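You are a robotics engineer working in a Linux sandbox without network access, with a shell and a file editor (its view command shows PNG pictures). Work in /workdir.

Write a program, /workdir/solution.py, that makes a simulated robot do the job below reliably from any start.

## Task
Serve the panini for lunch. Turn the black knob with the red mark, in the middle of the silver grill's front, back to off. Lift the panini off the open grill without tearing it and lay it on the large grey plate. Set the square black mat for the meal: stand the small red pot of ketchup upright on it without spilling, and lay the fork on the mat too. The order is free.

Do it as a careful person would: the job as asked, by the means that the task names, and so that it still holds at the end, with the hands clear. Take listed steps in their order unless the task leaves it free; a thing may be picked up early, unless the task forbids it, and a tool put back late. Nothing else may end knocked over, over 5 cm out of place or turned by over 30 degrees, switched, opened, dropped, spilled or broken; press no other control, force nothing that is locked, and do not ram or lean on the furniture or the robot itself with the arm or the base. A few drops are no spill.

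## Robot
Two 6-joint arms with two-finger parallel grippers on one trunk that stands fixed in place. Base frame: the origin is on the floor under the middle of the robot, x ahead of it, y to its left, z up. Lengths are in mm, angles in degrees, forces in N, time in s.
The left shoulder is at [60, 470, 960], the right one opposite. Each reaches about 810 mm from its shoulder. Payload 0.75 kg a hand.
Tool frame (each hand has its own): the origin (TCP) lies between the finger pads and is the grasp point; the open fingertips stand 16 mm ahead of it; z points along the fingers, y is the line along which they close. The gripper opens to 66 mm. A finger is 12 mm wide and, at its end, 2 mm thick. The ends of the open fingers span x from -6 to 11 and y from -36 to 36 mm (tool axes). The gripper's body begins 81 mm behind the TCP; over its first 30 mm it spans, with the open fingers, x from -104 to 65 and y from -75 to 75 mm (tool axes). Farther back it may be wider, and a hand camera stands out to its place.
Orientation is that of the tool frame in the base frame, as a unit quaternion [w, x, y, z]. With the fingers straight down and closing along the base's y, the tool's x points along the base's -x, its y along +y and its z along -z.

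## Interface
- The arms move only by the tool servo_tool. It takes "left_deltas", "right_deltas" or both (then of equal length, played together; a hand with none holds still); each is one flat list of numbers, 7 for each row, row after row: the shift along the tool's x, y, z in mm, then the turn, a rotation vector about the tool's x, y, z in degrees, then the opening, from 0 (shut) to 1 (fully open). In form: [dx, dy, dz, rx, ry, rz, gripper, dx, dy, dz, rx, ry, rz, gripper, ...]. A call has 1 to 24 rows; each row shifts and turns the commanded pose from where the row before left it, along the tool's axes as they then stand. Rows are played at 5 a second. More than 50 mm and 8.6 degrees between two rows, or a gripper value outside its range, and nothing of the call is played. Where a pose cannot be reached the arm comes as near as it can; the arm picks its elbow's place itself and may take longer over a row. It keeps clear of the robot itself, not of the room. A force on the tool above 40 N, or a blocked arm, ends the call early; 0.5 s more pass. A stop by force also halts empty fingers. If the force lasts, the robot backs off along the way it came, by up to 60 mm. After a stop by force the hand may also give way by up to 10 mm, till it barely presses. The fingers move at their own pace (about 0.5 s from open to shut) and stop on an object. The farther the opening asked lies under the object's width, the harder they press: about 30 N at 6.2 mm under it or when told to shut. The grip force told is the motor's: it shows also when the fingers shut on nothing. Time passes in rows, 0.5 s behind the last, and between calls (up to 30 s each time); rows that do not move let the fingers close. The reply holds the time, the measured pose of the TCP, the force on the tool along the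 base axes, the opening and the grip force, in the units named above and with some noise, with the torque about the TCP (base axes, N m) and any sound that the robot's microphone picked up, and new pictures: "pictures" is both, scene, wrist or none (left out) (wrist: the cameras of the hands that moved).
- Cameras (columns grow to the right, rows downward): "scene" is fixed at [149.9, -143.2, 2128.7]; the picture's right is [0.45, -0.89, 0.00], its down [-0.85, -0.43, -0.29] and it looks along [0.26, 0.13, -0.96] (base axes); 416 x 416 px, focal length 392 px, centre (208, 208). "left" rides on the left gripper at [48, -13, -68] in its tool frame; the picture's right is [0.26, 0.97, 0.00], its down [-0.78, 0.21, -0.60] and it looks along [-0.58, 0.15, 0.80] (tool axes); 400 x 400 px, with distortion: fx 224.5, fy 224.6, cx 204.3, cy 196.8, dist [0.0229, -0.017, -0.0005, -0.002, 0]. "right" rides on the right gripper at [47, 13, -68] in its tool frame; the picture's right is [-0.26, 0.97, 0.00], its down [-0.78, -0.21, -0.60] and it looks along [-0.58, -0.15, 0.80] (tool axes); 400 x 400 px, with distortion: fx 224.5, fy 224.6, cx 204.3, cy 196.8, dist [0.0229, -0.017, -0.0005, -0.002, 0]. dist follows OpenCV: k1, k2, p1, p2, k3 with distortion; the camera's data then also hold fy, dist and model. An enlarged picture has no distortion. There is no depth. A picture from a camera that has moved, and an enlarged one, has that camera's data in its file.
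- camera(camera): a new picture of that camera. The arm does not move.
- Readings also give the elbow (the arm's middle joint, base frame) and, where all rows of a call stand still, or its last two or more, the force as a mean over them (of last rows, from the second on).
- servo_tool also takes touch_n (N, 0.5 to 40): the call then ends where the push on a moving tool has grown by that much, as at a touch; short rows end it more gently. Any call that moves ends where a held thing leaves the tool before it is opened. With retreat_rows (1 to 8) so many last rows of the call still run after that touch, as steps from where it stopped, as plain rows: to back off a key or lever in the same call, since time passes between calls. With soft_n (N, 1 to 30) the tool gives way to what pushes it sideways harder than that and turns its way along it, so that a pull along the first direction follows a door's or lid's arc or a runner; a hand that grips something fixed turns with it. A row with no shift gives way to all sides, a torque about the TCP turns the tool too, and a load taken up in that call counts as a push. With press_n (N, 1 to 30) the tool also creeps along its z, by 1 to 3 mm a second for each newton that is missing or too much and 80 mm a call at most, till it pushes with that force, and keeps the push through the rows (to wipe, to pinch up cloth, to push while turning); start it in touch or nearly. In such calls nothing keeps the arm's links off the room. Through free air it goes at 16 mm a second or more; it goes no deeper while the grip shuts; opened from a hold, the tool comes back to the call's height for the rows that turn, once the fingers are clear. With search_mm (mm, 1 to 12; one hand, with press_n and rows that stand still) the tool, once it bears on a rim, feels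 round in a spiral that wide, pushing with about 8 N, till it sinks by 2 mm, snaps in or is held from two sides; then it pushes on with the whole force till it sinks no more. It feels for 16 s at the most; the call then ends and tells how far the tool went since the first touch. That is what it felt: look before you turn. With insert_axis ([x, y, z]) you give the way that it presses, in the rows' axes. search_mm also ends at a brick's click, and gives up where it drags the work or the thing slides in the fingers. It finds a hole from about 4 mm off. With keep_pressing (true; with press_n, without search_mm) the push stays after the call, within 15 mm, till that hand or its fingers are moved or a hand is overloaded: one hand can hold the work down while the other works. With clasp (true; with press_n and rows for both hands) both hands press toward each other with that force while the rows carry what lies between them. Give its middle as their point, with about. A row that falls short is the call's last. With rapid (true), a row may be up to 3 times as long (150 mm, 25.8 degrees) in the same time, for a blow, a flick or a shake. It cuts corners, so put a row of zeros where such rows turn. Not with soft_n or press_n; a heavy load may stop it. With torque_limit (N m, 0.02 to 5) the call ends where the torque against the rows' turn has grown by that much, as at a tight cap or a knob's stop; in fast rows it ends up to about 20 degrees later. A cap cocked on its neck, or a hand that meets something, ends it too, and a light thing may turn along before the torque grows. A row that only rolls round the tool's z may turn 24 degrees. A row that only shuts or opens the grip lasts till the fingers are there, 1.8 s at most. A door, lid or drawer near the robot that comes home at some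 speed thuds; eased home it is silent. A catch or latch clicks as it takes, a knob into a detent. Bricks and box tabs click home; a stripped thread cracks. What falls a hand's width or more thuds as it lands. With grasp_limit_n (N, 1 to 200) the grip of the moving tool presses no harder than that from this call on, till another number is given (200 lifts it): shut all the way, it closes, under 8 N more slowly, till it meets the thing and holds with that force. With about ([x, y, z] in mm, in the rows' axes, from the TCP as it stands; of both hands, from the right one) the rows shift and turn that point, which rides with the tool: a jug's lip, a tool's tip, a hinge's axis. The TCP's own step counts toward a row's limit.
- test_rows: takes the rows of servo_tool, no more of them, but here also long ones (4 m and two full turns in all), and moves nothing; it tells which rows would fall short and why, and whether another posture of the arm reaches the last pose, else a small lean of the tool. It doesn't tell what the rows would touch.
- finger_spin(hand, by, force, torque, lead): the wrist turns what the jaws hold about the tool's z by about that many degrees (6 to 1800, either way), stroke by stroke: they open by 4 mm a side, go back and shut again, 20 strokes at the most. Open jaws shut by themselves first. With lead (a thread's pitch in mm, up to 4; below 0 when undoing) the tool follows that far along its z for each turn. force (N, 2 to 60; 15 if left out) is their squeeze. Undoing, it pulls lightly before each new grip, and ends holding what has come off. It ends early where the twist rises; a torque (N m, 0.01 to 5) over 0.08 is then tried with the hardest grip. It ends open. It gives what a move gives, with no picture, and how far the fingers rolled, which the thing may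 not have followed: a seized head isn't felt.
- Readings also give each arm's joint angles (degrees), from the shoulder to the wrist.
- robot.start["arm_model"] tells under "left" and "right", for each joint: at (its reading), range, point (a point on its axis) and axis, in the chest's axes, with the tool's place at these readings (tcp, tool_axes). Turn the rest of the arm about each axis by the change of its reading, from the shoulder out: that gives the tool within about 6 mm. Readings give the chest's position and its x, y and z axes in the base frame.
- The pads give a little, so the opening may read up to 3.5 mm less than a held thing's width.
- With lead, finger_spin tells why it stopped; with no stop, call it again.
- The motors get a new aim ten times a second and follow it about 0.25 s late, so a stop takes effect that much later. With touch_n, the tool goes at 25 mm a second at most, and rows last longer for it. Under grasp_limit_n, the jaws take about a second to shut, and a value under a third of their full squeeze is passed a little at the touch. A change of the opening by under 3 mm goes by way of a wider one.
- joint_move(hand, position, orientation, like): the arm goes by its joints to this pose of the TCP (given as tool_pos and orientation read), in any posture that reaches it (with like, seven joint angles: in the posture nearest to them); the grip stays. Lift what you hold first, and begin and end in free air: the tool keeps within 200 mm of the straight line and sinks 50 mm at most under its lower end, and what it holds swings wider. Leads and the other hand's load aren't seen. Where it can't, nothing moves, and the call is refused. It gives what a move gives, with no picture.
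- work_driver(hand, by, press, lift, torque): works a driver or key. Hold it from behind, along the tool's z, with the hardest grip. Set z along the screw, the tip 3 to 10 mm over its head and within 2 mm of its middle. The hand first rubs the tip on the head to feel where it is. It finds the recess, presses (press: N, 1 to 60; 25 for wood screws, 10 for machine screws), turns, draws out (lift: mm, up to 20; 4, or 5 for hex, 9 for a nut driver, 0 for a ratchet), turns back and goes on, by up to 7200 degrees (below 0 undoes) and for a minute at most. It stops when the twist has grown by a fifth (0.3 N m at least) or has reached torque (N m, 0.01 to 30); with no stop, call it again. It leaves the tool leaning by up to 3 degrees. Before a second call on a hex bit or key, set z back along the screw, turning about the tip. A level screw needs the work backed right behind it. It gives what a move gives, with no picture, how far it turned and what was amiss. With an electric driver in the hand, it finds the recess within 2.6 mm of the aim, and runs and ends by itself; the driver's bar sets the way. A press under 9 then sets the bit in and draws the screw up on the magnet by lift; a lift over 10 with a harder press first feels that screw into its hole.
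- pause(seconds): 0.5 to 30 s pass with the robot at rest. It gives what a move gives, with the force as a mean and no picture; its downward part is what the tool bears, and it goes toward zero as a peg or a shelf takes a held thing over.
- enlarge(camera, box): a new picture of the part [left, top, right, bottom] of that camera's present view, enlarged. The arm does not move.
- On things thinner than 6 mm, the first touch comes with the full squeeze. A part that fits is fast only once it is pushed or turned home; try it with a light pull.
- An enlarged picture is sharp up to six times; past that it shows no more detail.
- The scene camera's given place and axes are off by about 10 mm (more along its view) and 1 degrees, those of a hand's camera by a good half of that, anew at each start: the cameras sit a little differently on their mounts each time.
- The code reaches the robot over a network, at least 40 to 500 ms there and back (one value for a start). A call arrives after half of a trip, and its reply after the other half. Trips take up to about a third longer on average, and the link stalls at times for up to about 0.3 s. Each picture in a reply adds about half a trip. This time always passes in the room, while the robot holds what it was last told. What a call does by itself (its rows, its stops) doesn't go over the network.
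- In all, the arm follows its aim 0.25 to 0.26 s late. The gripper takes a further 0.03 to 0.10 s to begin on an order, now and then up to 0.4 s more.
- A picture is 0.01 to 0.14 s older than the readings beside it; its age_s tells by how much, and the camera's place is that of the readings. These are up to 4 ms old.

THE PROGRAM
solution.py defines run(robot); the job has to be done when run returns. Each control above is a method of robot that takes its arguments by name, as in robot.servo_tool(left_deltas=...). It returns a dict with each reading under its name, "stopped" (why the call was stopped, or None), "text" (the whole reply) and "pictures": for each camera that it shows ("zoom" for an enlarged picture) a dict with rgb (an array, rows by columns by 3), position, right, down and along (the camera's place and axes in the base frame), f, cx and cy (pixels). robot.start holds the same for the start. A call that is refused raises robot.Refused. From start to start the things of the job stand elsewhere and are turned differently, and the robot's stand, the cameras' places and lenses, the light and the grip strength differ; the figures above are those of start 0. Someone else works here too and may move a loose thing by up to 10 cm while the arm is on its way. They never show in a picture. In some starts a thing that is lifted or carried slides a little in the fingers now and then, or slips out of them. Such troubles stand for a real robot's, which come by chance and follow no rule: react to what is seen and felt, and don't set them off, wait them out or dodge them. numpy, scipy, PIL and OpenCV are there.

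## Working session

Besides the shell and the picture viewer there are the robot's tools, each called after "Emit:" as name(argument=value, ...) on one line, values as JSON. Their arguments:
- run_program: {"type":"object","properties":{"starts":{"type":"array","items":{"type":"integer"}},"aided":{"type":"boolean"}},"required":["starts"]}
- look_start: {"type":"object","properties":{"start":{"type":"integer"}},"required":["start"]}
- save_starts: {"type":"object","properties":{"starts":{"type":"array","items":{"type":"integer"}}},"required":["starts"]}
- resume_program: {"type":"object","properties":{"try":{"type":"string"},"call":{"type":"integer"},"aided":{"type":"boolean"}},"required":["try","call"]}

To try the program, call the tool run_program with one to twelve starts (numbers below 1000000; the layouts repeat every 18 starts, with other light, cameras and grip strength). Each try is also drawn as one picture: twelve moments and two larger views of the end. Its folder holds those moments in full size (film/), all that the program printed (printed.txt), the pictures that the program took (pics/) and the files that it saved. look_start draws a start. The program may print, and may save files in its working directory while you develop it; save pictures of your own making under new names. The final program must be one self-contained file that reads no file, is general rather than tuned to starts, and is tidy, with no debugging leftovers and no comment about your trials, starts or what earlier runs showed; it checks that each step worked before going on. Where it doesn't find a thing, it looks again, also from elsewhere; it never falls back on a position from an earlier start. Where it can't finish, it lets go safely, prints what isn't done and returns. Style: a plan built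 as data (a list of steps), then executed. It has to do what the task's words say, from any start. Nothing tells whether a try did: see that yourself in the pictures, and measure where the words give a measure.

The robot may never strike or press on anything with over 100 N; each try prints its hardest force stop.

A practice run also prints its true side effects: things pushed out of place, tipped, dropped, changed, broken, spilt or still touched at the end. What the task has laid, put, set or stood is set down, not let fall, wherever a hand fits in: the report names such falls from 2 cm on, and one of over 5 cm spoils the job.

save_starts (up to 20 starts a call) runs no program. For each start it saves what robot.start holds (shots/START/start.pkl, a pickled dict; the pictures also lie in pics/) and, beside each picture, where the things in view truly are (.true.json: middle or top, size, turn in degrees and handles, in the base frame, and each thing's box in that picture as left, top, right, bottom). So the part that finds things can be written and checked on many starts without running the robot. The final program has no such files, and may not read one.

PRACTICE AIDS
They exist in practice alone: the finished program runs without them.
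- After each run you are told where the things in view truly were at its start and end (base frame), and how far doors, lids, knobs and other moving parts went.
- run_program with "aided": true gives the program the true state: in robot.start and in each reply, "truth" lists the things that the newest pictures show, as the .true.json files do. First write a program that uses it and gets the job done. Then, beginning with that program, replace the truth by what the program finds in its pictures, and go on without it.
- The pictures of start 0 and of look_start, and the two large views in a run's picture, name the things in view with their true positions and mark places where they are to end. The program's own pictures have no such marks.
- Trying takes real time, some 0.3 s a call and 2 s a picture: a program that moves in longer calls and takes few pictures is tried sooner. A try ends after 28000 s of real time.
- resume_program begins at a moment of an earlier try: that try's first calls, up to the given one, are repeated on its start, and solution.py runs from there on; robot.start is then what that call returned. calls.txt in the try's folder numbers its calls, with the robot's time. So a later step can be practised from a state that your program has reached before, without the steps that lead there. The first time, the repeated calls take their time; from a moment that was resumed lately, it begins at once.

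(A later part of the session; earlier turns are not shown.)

Emit:
run_program(starts=[120,121,122,123,124,125,126,127,128,129,130,131])

```text
start 120: the program ran to its end; ended at 236 s after 204 calls; force stops 0; side effects: none; picture: runs/038_start120/film.png
truly, at the start (base frame, mm): function dial middle [622.0, -298.0, 957.0], turned to 80.5 degrees (shut 0.0, open 80.0); panini middle [718.0, -368.0, 1024.0]; dinner plate middle [423.0, -255.0, 922.0], turned 155.0 degrees; ramekin middle [320.0, 194.0, 933.0], turned 149.0 degrees; table mat top [560.0, 180.0, 916.0], turned -90.0 degrees; fork middle [496.0, 391.0, 921.0], turned -174.0 degrees; plastic board middle [500.0, 700.0, 915.0], turned 0.0 degrees
truly, at the end (base frame, mm): function dial middle [622.0, -298.0, 957.0], turned to -0.8 degrees (shut 0.0, open 80.0); panini middle [408.0, -253.0, 936.0]; dinner plate middle [423.0, -255.0, 922.0], turned 155.0 degrees; ramekin middle [536.0, 144.0, 939.0], turned 153.0 degrees; table mat top [560.0, 180.0, 916.0], turned -90.0 degrees; fork middle [553.0, 266.0, 927.0], turned 179.0 degrees; plastic board middle [500.0, 700.0, 915.0], turned 0.0 degrees
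truly, parts that move: function dial turns from 0 (shut) to 80 (open) degrees: 80.5 at the start, -0.9 to 80.5 on the way, -0.8 at the end; heat dial turns from 0 (shut) to 216 (open) degrees: 216 at the start, 216 to 216 on the way, 216 at the end; upper grill plate turns from 0 (shut) to 21 (open) degrees: 3.7 at the start, 2.9 to 3.7 on the way, 2.9 at the end; grill lid turns from 0 (shut) to 90 (open) degrees: 90 at the start, 90 to 90 on the way, 90 at the end; kettle switch turns from 0 (shut) to 14 (open) degrees: 0 at the start, 0 to 0 on the way, 0 at the end; microwave power dial turns from 0 (shut) to 180 (open) degrees: 180 at the start, 180 to 180 on the way, 180 at the end; microwave timer dial turns from 0 (shut) to 300 (open) degrees: 0 at the start, 0 to 0 on the way, 0 at the end; microwave door turns from 0 (shut) to 100 (open) degrees: 0 at the start, 0 to 0 on the way, 0 at the end
The panini is served.

start 121: the program ran to its end; ended at 249 s after 212 calls; force stops 0; side effects: none; picture: runs/038_start121/film.png
truly, at the start (base frame, mm): function dial middle [622.0, -248.0, 957.0], turned to 80.5 degrees (shut 0.0, open 80.0); panini middle [718.0, -318.0, 1024.0]; dinner plate middle [440.0, -110.0, 922.0], turned 71.0 degrees; ramekin middle [307.0, 135.0, 933.0], turned -150.0 degrees; table mat top [560.0, 230.0, 916.0], turned -90.0 degrees; fork middle [410.0, 520.0, 921.0], turned -126.0 degrees; heat dial middle [622.0, -320.0, 956.0], turned to 216.0 degrees (shut 0.0, open 216.0); table mat middle [560.0, 230.0, 913.0], turned -90.0 degrees; top right drawer unit drawer middle [492.0, -490.0, 778.0], slid to 0.0 (shut 0.0, open 475.0)
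truly, at the end (base frame, mm): function dial middle [622.0, -248.0, 957.0], turned to -0.3 degrees (shut 0.0, open 80.0); panini middle [454.0, -109.0, 936.0]; dinner plate middle [440.0, -110.0, 922.0], turned 71.0 degrees; ramekin middle [520.0, 195.0, 939.0], turned -148.0 degrees; table mat top [560.0, 230.0, 916.0], turned -90.0 degrees; fork middle [567.0, 319.0, 927.0], turned 180.0 degrees; plastic board middle [500.0, 750.0, 915.0], turned 0.0 degrees
truly, parts that move: function dial turns from 0 (shut) to 80 (open) degrees: 80.5 at the start, -2.5 to 80.5 on the way, -0.3 at the end; heat dial turns from 0 (shut) to 216 (open) degrees: 216 at the start, 216 to 216 on the way, 216 at the end; top right drawer unit drawer slides from 0 (shut) to 475 (open) mm: 0 at the start, 0 to 0 on the way, 0 at the end; drip drawer slides from 0 (shut) to 95 (open) mm: 0 at the start, 0 to 0 on the way, 0 at the end; upper grill plate turns from 0 (shut) to 21 (open) degrees: 3.7 at the start, 2.9 to 3.7 on the way, 2.9 at the end; grill lid turns from 0 (shut) to 90 (open) degrees: 90 at the start, 90 to 90 on the way, 90 at the end; middle cabinet drawer slides from 0 (shut) to 475 (open) mm: 0 at the start, 0 to 0 on the way, 0 at the end; kettle switch turns from 0 (shut) to 14 (open) degrees: 0 at the start, 0 to 0 on the way, 0 at the end
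The panini is served.

start 122: the program ran to its end; ended at 274 s after 230 calls; force stops 0; side effects: none; picture: runs/038_start122/film.png
truly, at the start (base frame, mm): function dial middle [622.0, -298.0, 957.0], turned to 80.5 degrees (shut 0.0, open 80.0); panini middle [718.0, -368.0, 1024.0]; dinner plate middle [414.0, -164.0, 922.0], turned 5.0 degrees; ramekin middle [348.0, 179.0, 933.0], turned 39.0 degrees; table mat top [577.0, 168.0, 916.0], turned -93.0 degrees; fork middle [465.0, 427.0, 921.0], turned -36.0 degrees; plastic board middle [500.0, 700.0, 915.0], turned 0.0 degrees
truly, at the end (base frame, mm): panini middle [428.0, -162.0, 936.0]; dinner plate middle [414.0, -164.0, 922.0], turned 5.0 degrees; ramekin middle [529.0, 132.0, 939.0], turned 41.0 degrees; table mat top [577.0, 168.0, 916.0], turned -93.0 degrees; fork middle [573.0, 252.0, 927.0], turned -4.0 degrees; plastic board middle [500.0, 700.0, 915.0], turned 0.0 degrees
truly, parts that move: function dial turns from 0 (shut) to 80 (open) degrees: 80.5 at the start, -0.7 to 80.5 on the way, -0.6 at the end; heat dial turns from 0 (shut) to 216 (open) degrees: 216 at the start, 216 to 216 on the way, 216 at the end; drip drawer slides from 0 (shut) to 95 (open) mm: 0 at the start, 0 to 0 on the way, 0 at the end; upper grill plate turns from 0 (shut) to 21 (open) degrees: 3.7 at the start, 2.9 to 3.7 on the way, 2.9 at the end; grill lid turns from 0 (shut) to 90 (open) degrees: 90 at the start, 90 to 90 on the way, 90 at the end; top right drawer unit drawer slides from 0 (shut) to 475 (open) mm: 0 at the start, 0 to 0 on the way, 0 at the end; microwave power dial turns from 0 (shut) to 180 (open) degrees: 180 at the start, 180 to 180 on the way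, 180 at the end; microwave timer dial turns from 0 (shut) to 300 (open) degrees: 0 at the start, 0 to 0 on the way, 0 at the end
lay the fork on the mat: the left hand does not see the fork where it was
The panini is served.

start 123: the program ran to its end; ended at 335 s after 246 calls; force stops 0; side effects: none; picture: runs/038_start123/film.png
truly, at the start (base frame, mm): function dial middle [672.0, -449.0, 957.0], turned to 80.5 degrees (shut 0.0, open 80.0); panini middle [768.0, -518.0, 1024.0]; dinner plate middle [475.0, -406.0, 922.0], turned 32.0 degrees; ramekin middle [369.0, -130.0, 933.0], turned -144.0 degrees; table mat top [626.0, -10.0, 916.0], turned 6.0 degrees; fork middle [423.0, 286.0, 921.0], turned -143.0 degrees; plastic board middle [550.0, 550.0, 915.0], turned 0.0 degrees
truly, at the end (base frame, mm): function dial middle [672.0, -449.0, 957.0], turned to -0.9 degrees (shut 0.0, open 80.0); panini middle [489.0, -409.0, 936.0]; dinner plate middle [475.0, -406.0, 922.0], turned 32.0 degrees; ramekin middle [580.0, -78.0, 939.0], turned -140.0 degrees; table mat top [626.0, -10.0, 916.0], turned 6.0 degrees; fork middle [595.0, 79.0, 927.0], turned -176.0 degrees
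truly, parts that move: function dial turns from 0 (shut) to 80 (open) degrees: 80.5 at the start, -1 to 80.5 on the way, -0.9 at the end; heat dial turns from 0 (shut) to 216 (open) degrees: 216 at the start, 216 to 216 on the way, 216 at the end; upper grill plate turns from 0 (shut) to 21 (open) degrees: 3.7 at the start, 2.9 to 3.7 on the way, 2.9 at the end; grill lid turns from 0 (shut) to 90 (open) degrees: 90 at the start, 90 to 90 on the way, 90 at the end; kettle switch turns from 0 (shut) to 14 (open) degrees: 0 at the start, 0 to 0 on the way, 0 at the end; microwave power dial turns from 0 (shut) to 180 (open) degrees: 180 at the start, 180 to 180 on the way, 180 at the end; microwave timer dial turns from 0 (shut) to 300 (open) degrees: 0 at the start, 0 to 0 on the way, 0 at the end; left cabinet drawer slides from 0 (shut) to 475 (open) mm: 0 at the start, 0 to 0 on the way, 0 at the end
lay the fork on the mat: the left hand has lost what it held
The panini is served.

start 124: the program ran to its end; ended at 265 s after 207 calls; force stops 0; side effects: none; picture: runs/038_start124/film.png
truly, at the start (base frame, mm): function dial middle [622.0, -299.0, 957.0], turned to 80.5 degrees (shut 0.0, open 80.0); panini middle [718.0, -368.0, 1024.0]; dinner plate middle [418.0, -143.0, 922.0], turned -95.0 degrees; ramekin middle [335.0, 216.0, 933.0], turned 56.0 degrees; table mat top [560.0, 180.0, 916.0], turned -90.0 degrees; fork middle [496.0, 460.0, 921.0], turned -93.0 degrees; plastic board middle [500.0, 700.0, 915.0], turned 0.0 degrees; heat dial middle [622.0, -370.0, 956.0], turned to 216.0 degrees (shut 0.0, open 216.0)
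truly, at the end (base frame, mm): function dial middle [622.0, -299.0, 957.0], turned to -0.4 degrees (shut 0.0, open 80.0); panini middle [400.0, -145.0, 937.0]; dinner plate middle [418.0, -143.0, 922.0], turned -95.0 degrees; ramekin middle [532.0, 137.0, 939.0], turned 63.0 degrees; table mat top [560.0, 180.0, 916.0], turned -90.0 degrees; fork middle [551.0, 258.0, 927.0], turned 178.0 degrees; plastic board middle [500.0, 700.0, 915.0], turned 0.0 degrees
truly, parts that move: function dial turns from 0 (shut) to 80 (open) degrees: 80.5 at the start, -2.2 to 80.5 on the way, -0.4 at the end; heat dial turns from 0 (shut) to 216 (open) degrees: 216 at the start, 216 to 216 on the way, 216 at the end; drip drawer slides from 0 (shut) to 95 (open) mm: 0 at the start, 0 to 0 on the way, 0 at the end; upper grill plate turns from 0 (shut) to 21 (open) degrees: 3.7 at the start, 2.9 to 3.7 on the way, 2.9 at the end; grill lid turns from 0 (shut) to 90 (open) degrees: 90 at the start, 90 to 90 on the way, 90 at the end; kettle switch turns from 0 (shut) to 14 (open) degrees: 0 at the start, 0 to 0 on the way, 0 at the end; microwave power dial turns from 0 (shut) to 180 (open) degrees: 180 at the start, 180 to 180 on the way, 180 at the end; microwave timer dial turns from 0 (shut) to 300 (open) degrees: 0 at the start, 0 to 0 on the way, 0 at the end
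The panini is served.

start 125: the program ran to its end; ended at 254 s after 201 calls; force stops 0; side effects: none; picture: runs/038_start125/film.png
truly, at the start (base frame, mm): function dial middle [622.0, -349.0, 957.0], turned to 80.5 degrees (shut 0.0, open 80.0); panini middle [718.0, -418.0, 1024.0]; dinner plate middle [400.0, -248.0, 922.0], turned 135.0 degrees; ramekin middle [336.0, 125.0, 933.0], turned 120.0 degrees; table mat top [572.0, 139.0, 916.0], turned 89.0 degrees; fork middle [500.0, 344.0, 921.0], turned 164.0 degrees; plastic board middle [500.0, 650.0, 915.0], turned 0.0 degrees
truly, at the end (base frame, mm): function dial middle [622.0, -349.0, 957.0], turned to -0.5 degrees (shut 0.0, open 80.0); panini middle [365.0, -247.0, 941.0]; dinner plate middle [400.0, -248.0, 922.0], turned 135.0 degrees; ramekin middle [530.0, 101.0, 939.0], turned 121.0 degrees; table mat top [572.0, 139.0, 916.0], turned 89.0 degrees; fork middle [575.0, 222.0, 927.0], turned 179.0 degrees; plastic board middle [500.0, 650.0, 915.0], turned 0.0 degrees
truly, parts that move: function dial turns from 0 (shut) to 80 (open) degrees: 80.5 at the start, -0.6 to 80.5 on the way, -0.5 at the end; heat dial turns from 0 (shut) to 216 (open) degrees: 216 at the start, 216 to 216 on the way, 216 at the end; upper grill plate turns from 0 (shut) to 21 (open) degrees: 3.7 at the start, 2.9 to 3.7 on the way, 2.9 at the end; grill lid turns from 0 (shut) to 90 (open) degrees: 90 at the start, 90 to 90 on the way, 90 at the end; microwave power dial turns from 0 (shut) to 180 (open) degrees: 180 at the start, 180 to 180 on the way, 180 at the end; microwave timer dial turns from 0 (shut) to 300 (open) degrees: 0 at the start, 0 to 0 on the way, 0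 at the end; microwave door turns from 0 (shut) to 100 (open) degrees: 0 at the start, 0 to 0 on the way, 0 at the end; middle cabinet drawer slides from 0 (shut) to 475 (open) mm: 0 at the start, 0 to 0 on the way, 0 at the end
The panini is served.

start 126: the program ran to its end; ended at 289 s after 207 calls; force stops 0; side effects: none; picture: runs/038_start126/film.png
truly, at the start (base frame, mm): function dial middle [672.0, -298.0, 957.0], turned to 80.5 degrees (shut 0.0, open 80.0); panini middle [768.0, -368.0, 1024.0]; dinner plate middle [439.0, -227.0, 922.0], turned -101.0 degrees; ramekin middle [348.0, 83.0, 933.0], turned 9.0 degrees; table mat top [571.0, 156.0, 916.0], turned -90.0 degrees; fork middle [532.0, 470.0, 921.0], turned 38.0 degrees; plastic board middle [550.0, 700.0, 915.0], turned 0.0 degrees
truly, at the end (base frame, mm): function dial middle [672.0, -298.0, 957.0], turned to -0.4 degrees (shut 0.0, open 80.0); panini middle [419.0, -228.0, 937.0]; dinner plate middle [439.0, -227.0, 922.0], turned -101.0 degrees; ramekin middle [524.0, 120.0, 939.0], turned 10.0 degrees; table mat top [571.0, 156.0, 916.0], turned -90.0 degrees; fork middle [580.0, 242.0, 927.0], turned -1.0 degrees; plastic board middle [550.0, 700.0, 915.0], turned 0.0 degrees
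truly, parts that move: function dial turns from 0 (shut) to 80 (open) degrees: 80.5 at the start, -1.8 to 80.5 on the way, -0.4 at the end; heat dial turns from 0 (shut) to 216 (open) degrees: 216 at the start, 216 to 216 on the way, 216 at the end; drip drawer slides from 0 (shut) to 95 (open) mm: 0 at the start, 0 to 0 on the way, 0 at the end; upper grill plate turns from 0 (shut) to 21 (open) degrees: 3.7 at the start, 2.9 to 3.7 on the way, 2.9 at the end; grill lid turns from 0 (shut) to 90 (open) degrees: 90 at the start, 90 to 90 on the way, 90 at the end; top right drawer unit drawer slides from 0 (shut) to 475 (open) mm: 0 at the start, 0 to 0 on the way, 0 at the end; kettle switch turns from 0 (shut) to 14 (open) degrees: 0 at the start, 0 to 0 on the way, 0 at the end; microwave timer dial turns from 0 (shut) to 300 (open) degrees: 0 at the start, 0 to 0 on the way, 0 at the end
The panini is served.

start 127: the program ran to its end; ended at 234 s after 211 calls; force stops 0; side effects: none; picture: runs/038_start127/film.png
truly, at the start (base frame, mm): function dial middle [622.0, -348.0, 957.0], turned to 80.5 degrees (shut 0.0, open 80.0); panini middle [718.0, -418.0, 1024.0]; dinner plate middle [430.0, -187.0, 922.0], turned -175.0 degrees; ramekin middle [377.0, 177.0, 933.0], turned -178.0 degrees; table mat top [618.0, 229.0, 916.0], turned 179.0 degrees; fork middle [344.0, 428.0, 921.0], turned 154.0 degrees; plastic board middle [500.0, 650.0, 915.0], turned 0.0 degrees
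truly, at the end (base frame, mm): function dial middle [622.0, -348.0, 957.0], turned to -0.3 degrees (shut 0.0, open 80.0); panini middle [411.0, -188.0, 937.0]; dinner plate middle [430.0, -187.0, 922.0], turned -175.0 degrees; ramekin middle [564.0, 192.0, 939.0], turned -180.0 degrees; table mat top [618.0, 235.0, 916.0], turned 179.0 degrees; fork middle [615.0, 306.0, 927.0], turned 179.0 degrees; plastic board middle [500.0, 650.0, 915.0], turned 0.0 degrees
truly, parts that move: function dial turns from 0 (shut) to 80 (open) degrees: 80.5 at the start, -3.3 to 80.5 on the way, -0.3 at the end; heat dial turns from 0 (shut) to 216 (open) degrees: 216 at the start, 216 to 216 on the way, 216 at the end; drip drawer slides from 0 (shut) to 95 (open) mm: 0 at the start, 0 to 0 on the way, 0 at the end; upper grill plate turns from 0 (shut) to 21 (open) degrees: 3.7 at the start, 2.9 to 3.7 on the way, 2.9 at the end; grill lid turns from 0 (shut) to 90 (open) degrees: 90 at the start, 90 to 90 on the way, 90 at the end; middle cabinet drawer slides from 0 (shut) to 475 (open) mm: 0 at the start, 0 to 0 on the way, 0 at the end; microwave power dial turns from 0 (shut) to 180 (open) degrees: 180 at the start, 180 to 180 on the way, 180 at the end; microwave timer dial turns from 0 (shut) to 300 (open) degrees: 0 at the start, 0 to 0 on the way, 0 at the end
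The panini is served.

start 128: the program ran to its end; ended at 230 s after 203 calls; force stops 0; side effects: none; picture: runs/038_start128/film.png
truly, at the start (base frame, mm): function dial middle [622.0, -398.0, 957.0], turned to 80.5 degrees (shut 0.0, open 80.0); panini middle [718.0, -468.0, 1024.0]; dinner plate middle [381.0, -282.0, 922.0], turned 80.0 degrees; ramekin middle [332.0, 108.0, 933.0], turned 122.0 degrees; table mat top [560.0, 80.0, 916.0], turned -90.0 degrees; fork middle [500.0, 320.0, 921.0], turned -180.0 degrees; plastic board middle [500.0, 600.0, 915.0], turned 0.0 degrees
truly, at the end (base frame, mm): panini middle [353.0, -283.0, 939.0]; dinner plate middle [381.0, -282.0, 922.0], turned 80.0 degrees; ramekin middle [525.0, 58.0, 939.0], turned 112.0 degrees; table mat top [560.0, 80.0, 916.0], turned -90.0 degrees; fork middle [553.0, 174.0, 927.0], turned -180.0 degrees; plastic board middle [500.0, 600.0, 915.0], turned 0.0 degrees
truly, parts that move: function dial turns from 0 (shut) to 80 (open) degrees: 80.5 at the start, -0.3 to 80.5 on the way, -0.2 at the end; heat dial turns from 0 (shut) to 216 (open) degrees: 216 at the start, 216 to 216 on the way, 216 at the end; drip drawer slides from 0 (shut) to 95 (open) mm: 0 at the start, 0 to 0 on the way, 0 at the end; upper grill plate turns from 0 (shut) to 21 (open) degrees: 3.7 at the start, 2.9 to 3.7 on the way, 2.9 at the end; grill lid turns from 0 (shut) to 90 (open) degrees: 90 at the start, 90 to 90 on the way, 90 at the end; kettle switch turns from 0 (shut) to 14 (open) degrees: 0 at the start, 0 to 0 on the way, 0 at the end; microwave power dial turns from 0 (shut) to 180 (open) degrees: 180 at the start, 180 to 180 on the way, 180 at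 the end; microwave timer dial turns from 0 (shut) to 300 (open) degrees: 0 at the start, 0 to 0 on the way, 0 at the end
The panini is served.

start 129: the program ran to its end; ended at 236 s after 210 calls; force stops 0; side effects: none; picture: runs/038_start129/film.png
truly, at the start (base frame, mm): function dial middle [622.0, -298.0, 957.0], turned to 80.5 degrees (shut 0.0, open 80.0); panini middle [718.0, -368.0, 1024.0]; dinner plate middle [394.0, -169.0, 922.0], turned 84.0 degrees; ramekin middle [320.0, 214.0, 933.0], turned -1.0 degrees; table mat top [586.0, 177.0, 916.0], turned 4.0 degrees; fork middle [500.0, 475.0, 921.0], turned 37.0 degrees; plastic board middle [500.0, 700.0, 915.0], turned 0.0 degrees; heat dial middle [622.0, -370.0, 956.0], turned to 216.0 degrees (shut 0.0, open 216.0); top right drawer unit drawer middle [492.0, -540.0, 778.0], slid to 0.0 (shut 0.0, open 475.0); left cabinet drawer middle [492.0, 605.0, 778.0], slid to 0.0 (shut 0.0, open 475.0)
truly, at the end (base frame, mm): function dial middle [622.0, -298.0, 957.0], turned to -0.6 degrees (shut 0.0, open 80.0); panini middle [408.0, -169.0, 936.0]; dinner plate middle [394.0, -169.0, 922.0], turned 84.0 degrees; ramekin middle [536.0, 135.0, 939.0], turned 5.0 degrees; table mat top [586.0, 177.0, 916.0], turned 4.0 degrees; fork middle [584.0, 250.0, 927.0], turned 3.0 degrees; plastic board middle [500.0, 700.0, 915.0], turned 0.0 degrees
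truly, parts that move: function dial turns from 0 (shut) to 80 (open) degrees: 80.5 at the start, -0.7 to 80.5 on the way, -0.6 at the end; heat dial turns from 0 (shut) to 216 (open) degrees: 216 at the start, 216 to 216 on the way, 216 at the end; top right drawer unit drawer slides from 0 (shut) to 475 (open) mm: 0 at the start, 0 to 0 on the way, 0 at the end; left cabinet drawer slides from 0 (shut) to 475 (open) mm: 0 at the start, 0 to 0 on the way, 0 at the end; drip drawer slides from 0 (shut) to 95 (open) mm: 0 at the start, 0 to 0 on the way, 0 at the end; upper grill plate turns from 0 (shut) to 21 (open) degrees: 3.7 at the start, 2.9 to 3.7 on the way, 2.9 at the end; grill lid turns from 0 (shut) to 90 (open) degrees: 90 at the start, 90 to 90 on the way, 90 at the end; kettle switch turns from 0 (shut) to 14 (open) degrees: 0 at the start, 0 to 0 on the way, 0 at the end
The panini is served.

start 130: the program ran to its end; ended at 250 s after 204 calls; force stops 0; side effects: none; picture: runs/038_start130/film.png
truly, at the start (base frame, mm): function dial middle [622.0, -248.0, 957.0], turned to 80.5 degrees (shut 0.0, open 80.0); panini middle [718.0, -318.0, 1024.0]; dinner plate middle [398.0, -157.0, 922.0], turned 81.0 degrees; ramekin middle [348.0, 227.0, 933.0], turned -179.0 degrees; table mat top [560.0, 230.0, 916.0], turned -90.0 degrees; fork middle [418.0, 490.0, 921.0], turned -77.0 degrees; heat dial middle [622.0, -320.0, 956.0], turned to 216.0 degrees (shut 0.0, open 216.0); plastic board middle [500.0, 750.0, 915.0], turned 0.0 degrees; top right drawer unit drawer middle [492.0, -490.0, 778.0], slid to 0.0 (shut 0.0, open 475.0); table mat middle [560.0, 230.0, 913.0], turned -90.0 degrees
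truly, at the end (base frame, mm): function dial middle [622.0, -248.0, 957.0], turned to -0.9 degrees (shut 0.0, open 80.0); panini middle [377.0, -162.0, 937.0]; dinner plate middle [398.0, -157.0, 922.0], turned 81.0 degrees; ramekin middle [520.0, 193.0, 939.0], turned -173.0 degrees; table mat top [560.0, 230.0, 916.0], turned -90.0 degrees; fork middle [551.0, 317.0, 927.0], turned 0.0 degrees; plastic board middle [500.0, 750.0, 915.0], turned 0.0 degrees
truly, parts that move: function dial turns from 0 (shut) to 80 (open) degrees: 80.5 at the start, -1.1 to 80.5 on the way, -0.9 at the end; heat dial turns from 0 (shut) to 216 (open) degrees: 216 at the start, 216 to 216 on the way, 216 at the end; top right drawer unit drawer slides from 0 (shut) to 475 (open) mm: 0 at the start, 0 to 0 on the way, 0 at the end; drip drawer slides from 0 (shut) to 95 (open) mm: 0 at the start, 0 to 0 on the way, 0 at the end; upper grill plate turns from 0 (shut) to 21 (open) degrees: 3.7 at the start, 2.9 to 3.7 on the way, 2.9 at the end; grill lid turns from 0 (shut) to 90 (open) degrees: 90 at the start, 90 to 90 on the way, 90 at the end; microwave power dial turns from 0 (shut) to 180 (open) degrees: 180 at the start, 180 to 180 on the way, 180 at the end; microwave timer dial turns from 0 (shut) to 300 (open) degrees: 0 at the start, 0 to 0 on the way, 0 at the end
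The panini is served.

start 131: the program ran to its end; ended at 315 s after 236 calls; force stops 0; side effects: none; picture: runs/038_start131/film.png
truly, at the start (base frame, mm): function dial middle [622.0, -248.0, 957.0], turned to 80.5 degrees (shut 0.0, open 80.0); panini middle [718.0, -318.0, 1024.0]; dinner plate middle [422.0, -96.0, 922.0], turned -81.0 degrees; ramekin middle [336.0, 273.0, 933.0], turned 131.0 degrees; table mat top [610.0, 266.0, 916.0], turned 8.0 degrees; fork middle [353.0, 528.0, 921.0], turned -150.0 degrees; heat dial middle [622.0, -320.0, 956.0], turned to 216.0 degrees (shut 0.0, open 216.0); top right drawer unit drawer middle [492.0, -490.0, 778.0], slid to 0.0 (shut 0.0, open 475.0)
truly, at the end (base frame, mm): function dial middle [622.0, -248.0, 957.0], turned to -0.6 degrees (shut 0.0, open 80.0); panini middle [435.0, -87.0, 936.0]; dinner plate middle [422.0, -96.0, 922.0], turned -81.0 degrees; ramekin middle [575.0, 225.0, 939.0], turned 147.0 degrees; table mat top [610.0, 266.0, 916.0], turned 8.0 degrees; fork middle [597.0, 342.0, 927.0], turned -174.0 degrees; plastic board middle [500.0, 750.0, 915.0], turned 0.0 degrees
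truly, parts that move: function dial turns from 0 (shut) to 80 (open) degrees: 80.5 at the start, -1.4 to 80.5 on the way, -0.6 at the end; heat dial turns from 0 (shut) to 216 (open) degrees: 216 at the start, 216 to 216 on the way, 216 at the end; top right drawer unit drawer slides from 0 (shut) to 475 (open) mm: 0 at the start, 0 to 0 on the way, 0 at the end; drip drawer slides from 0 (shut) to 95 (open) mm: 0 at the start, 0 to 0 on the way, 0 at the end; upper grill plate turns from 0 (shut) to 21 (open) degrees: 3.7 at the start, 2.8 to 3.7 on the way, 2.8 at the end; grill lid turns from 0 (shut) to 90 (open) degrees: 90 at the start, 90 to 90 on the way, 90 at the end; middle cabinet drawer slides from 0 (shut) to 475 (open) mm: 0 at the start, 0 to 0 on the way, 0 at the end; kettle switch turns from 0 (shut) to 14 (open) degrees: 0 at the start, 0 to 0 on the way, 0 at the end
lay the fork on the mat: the left hand does not see the fork where it was
The panini is served.
```

```bash
cd /workdir; cp solution.py good_038_final.py; ls runs/038_start125/film; ls runs/038_start125/pics | tail -14
```

```text
00_0s.png
01_22s.png
02_42s.png
03_65s.png
04_82s.png
05_98s.png
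06_119s.png
07_143s.png
08_165s.png
09_198s.png
10_238s.png
11_254s.png
224_zoom.json
224_zoom.png
225_zoom.json
225_zoom.png
226_zoom.json
226_zoom.png
227_zoom.json
227_zoom.png
228_zoom.json
228_zoom.png
229_zoom.json
229_zoom.png
230_zoom.json
230_zoom.png
```

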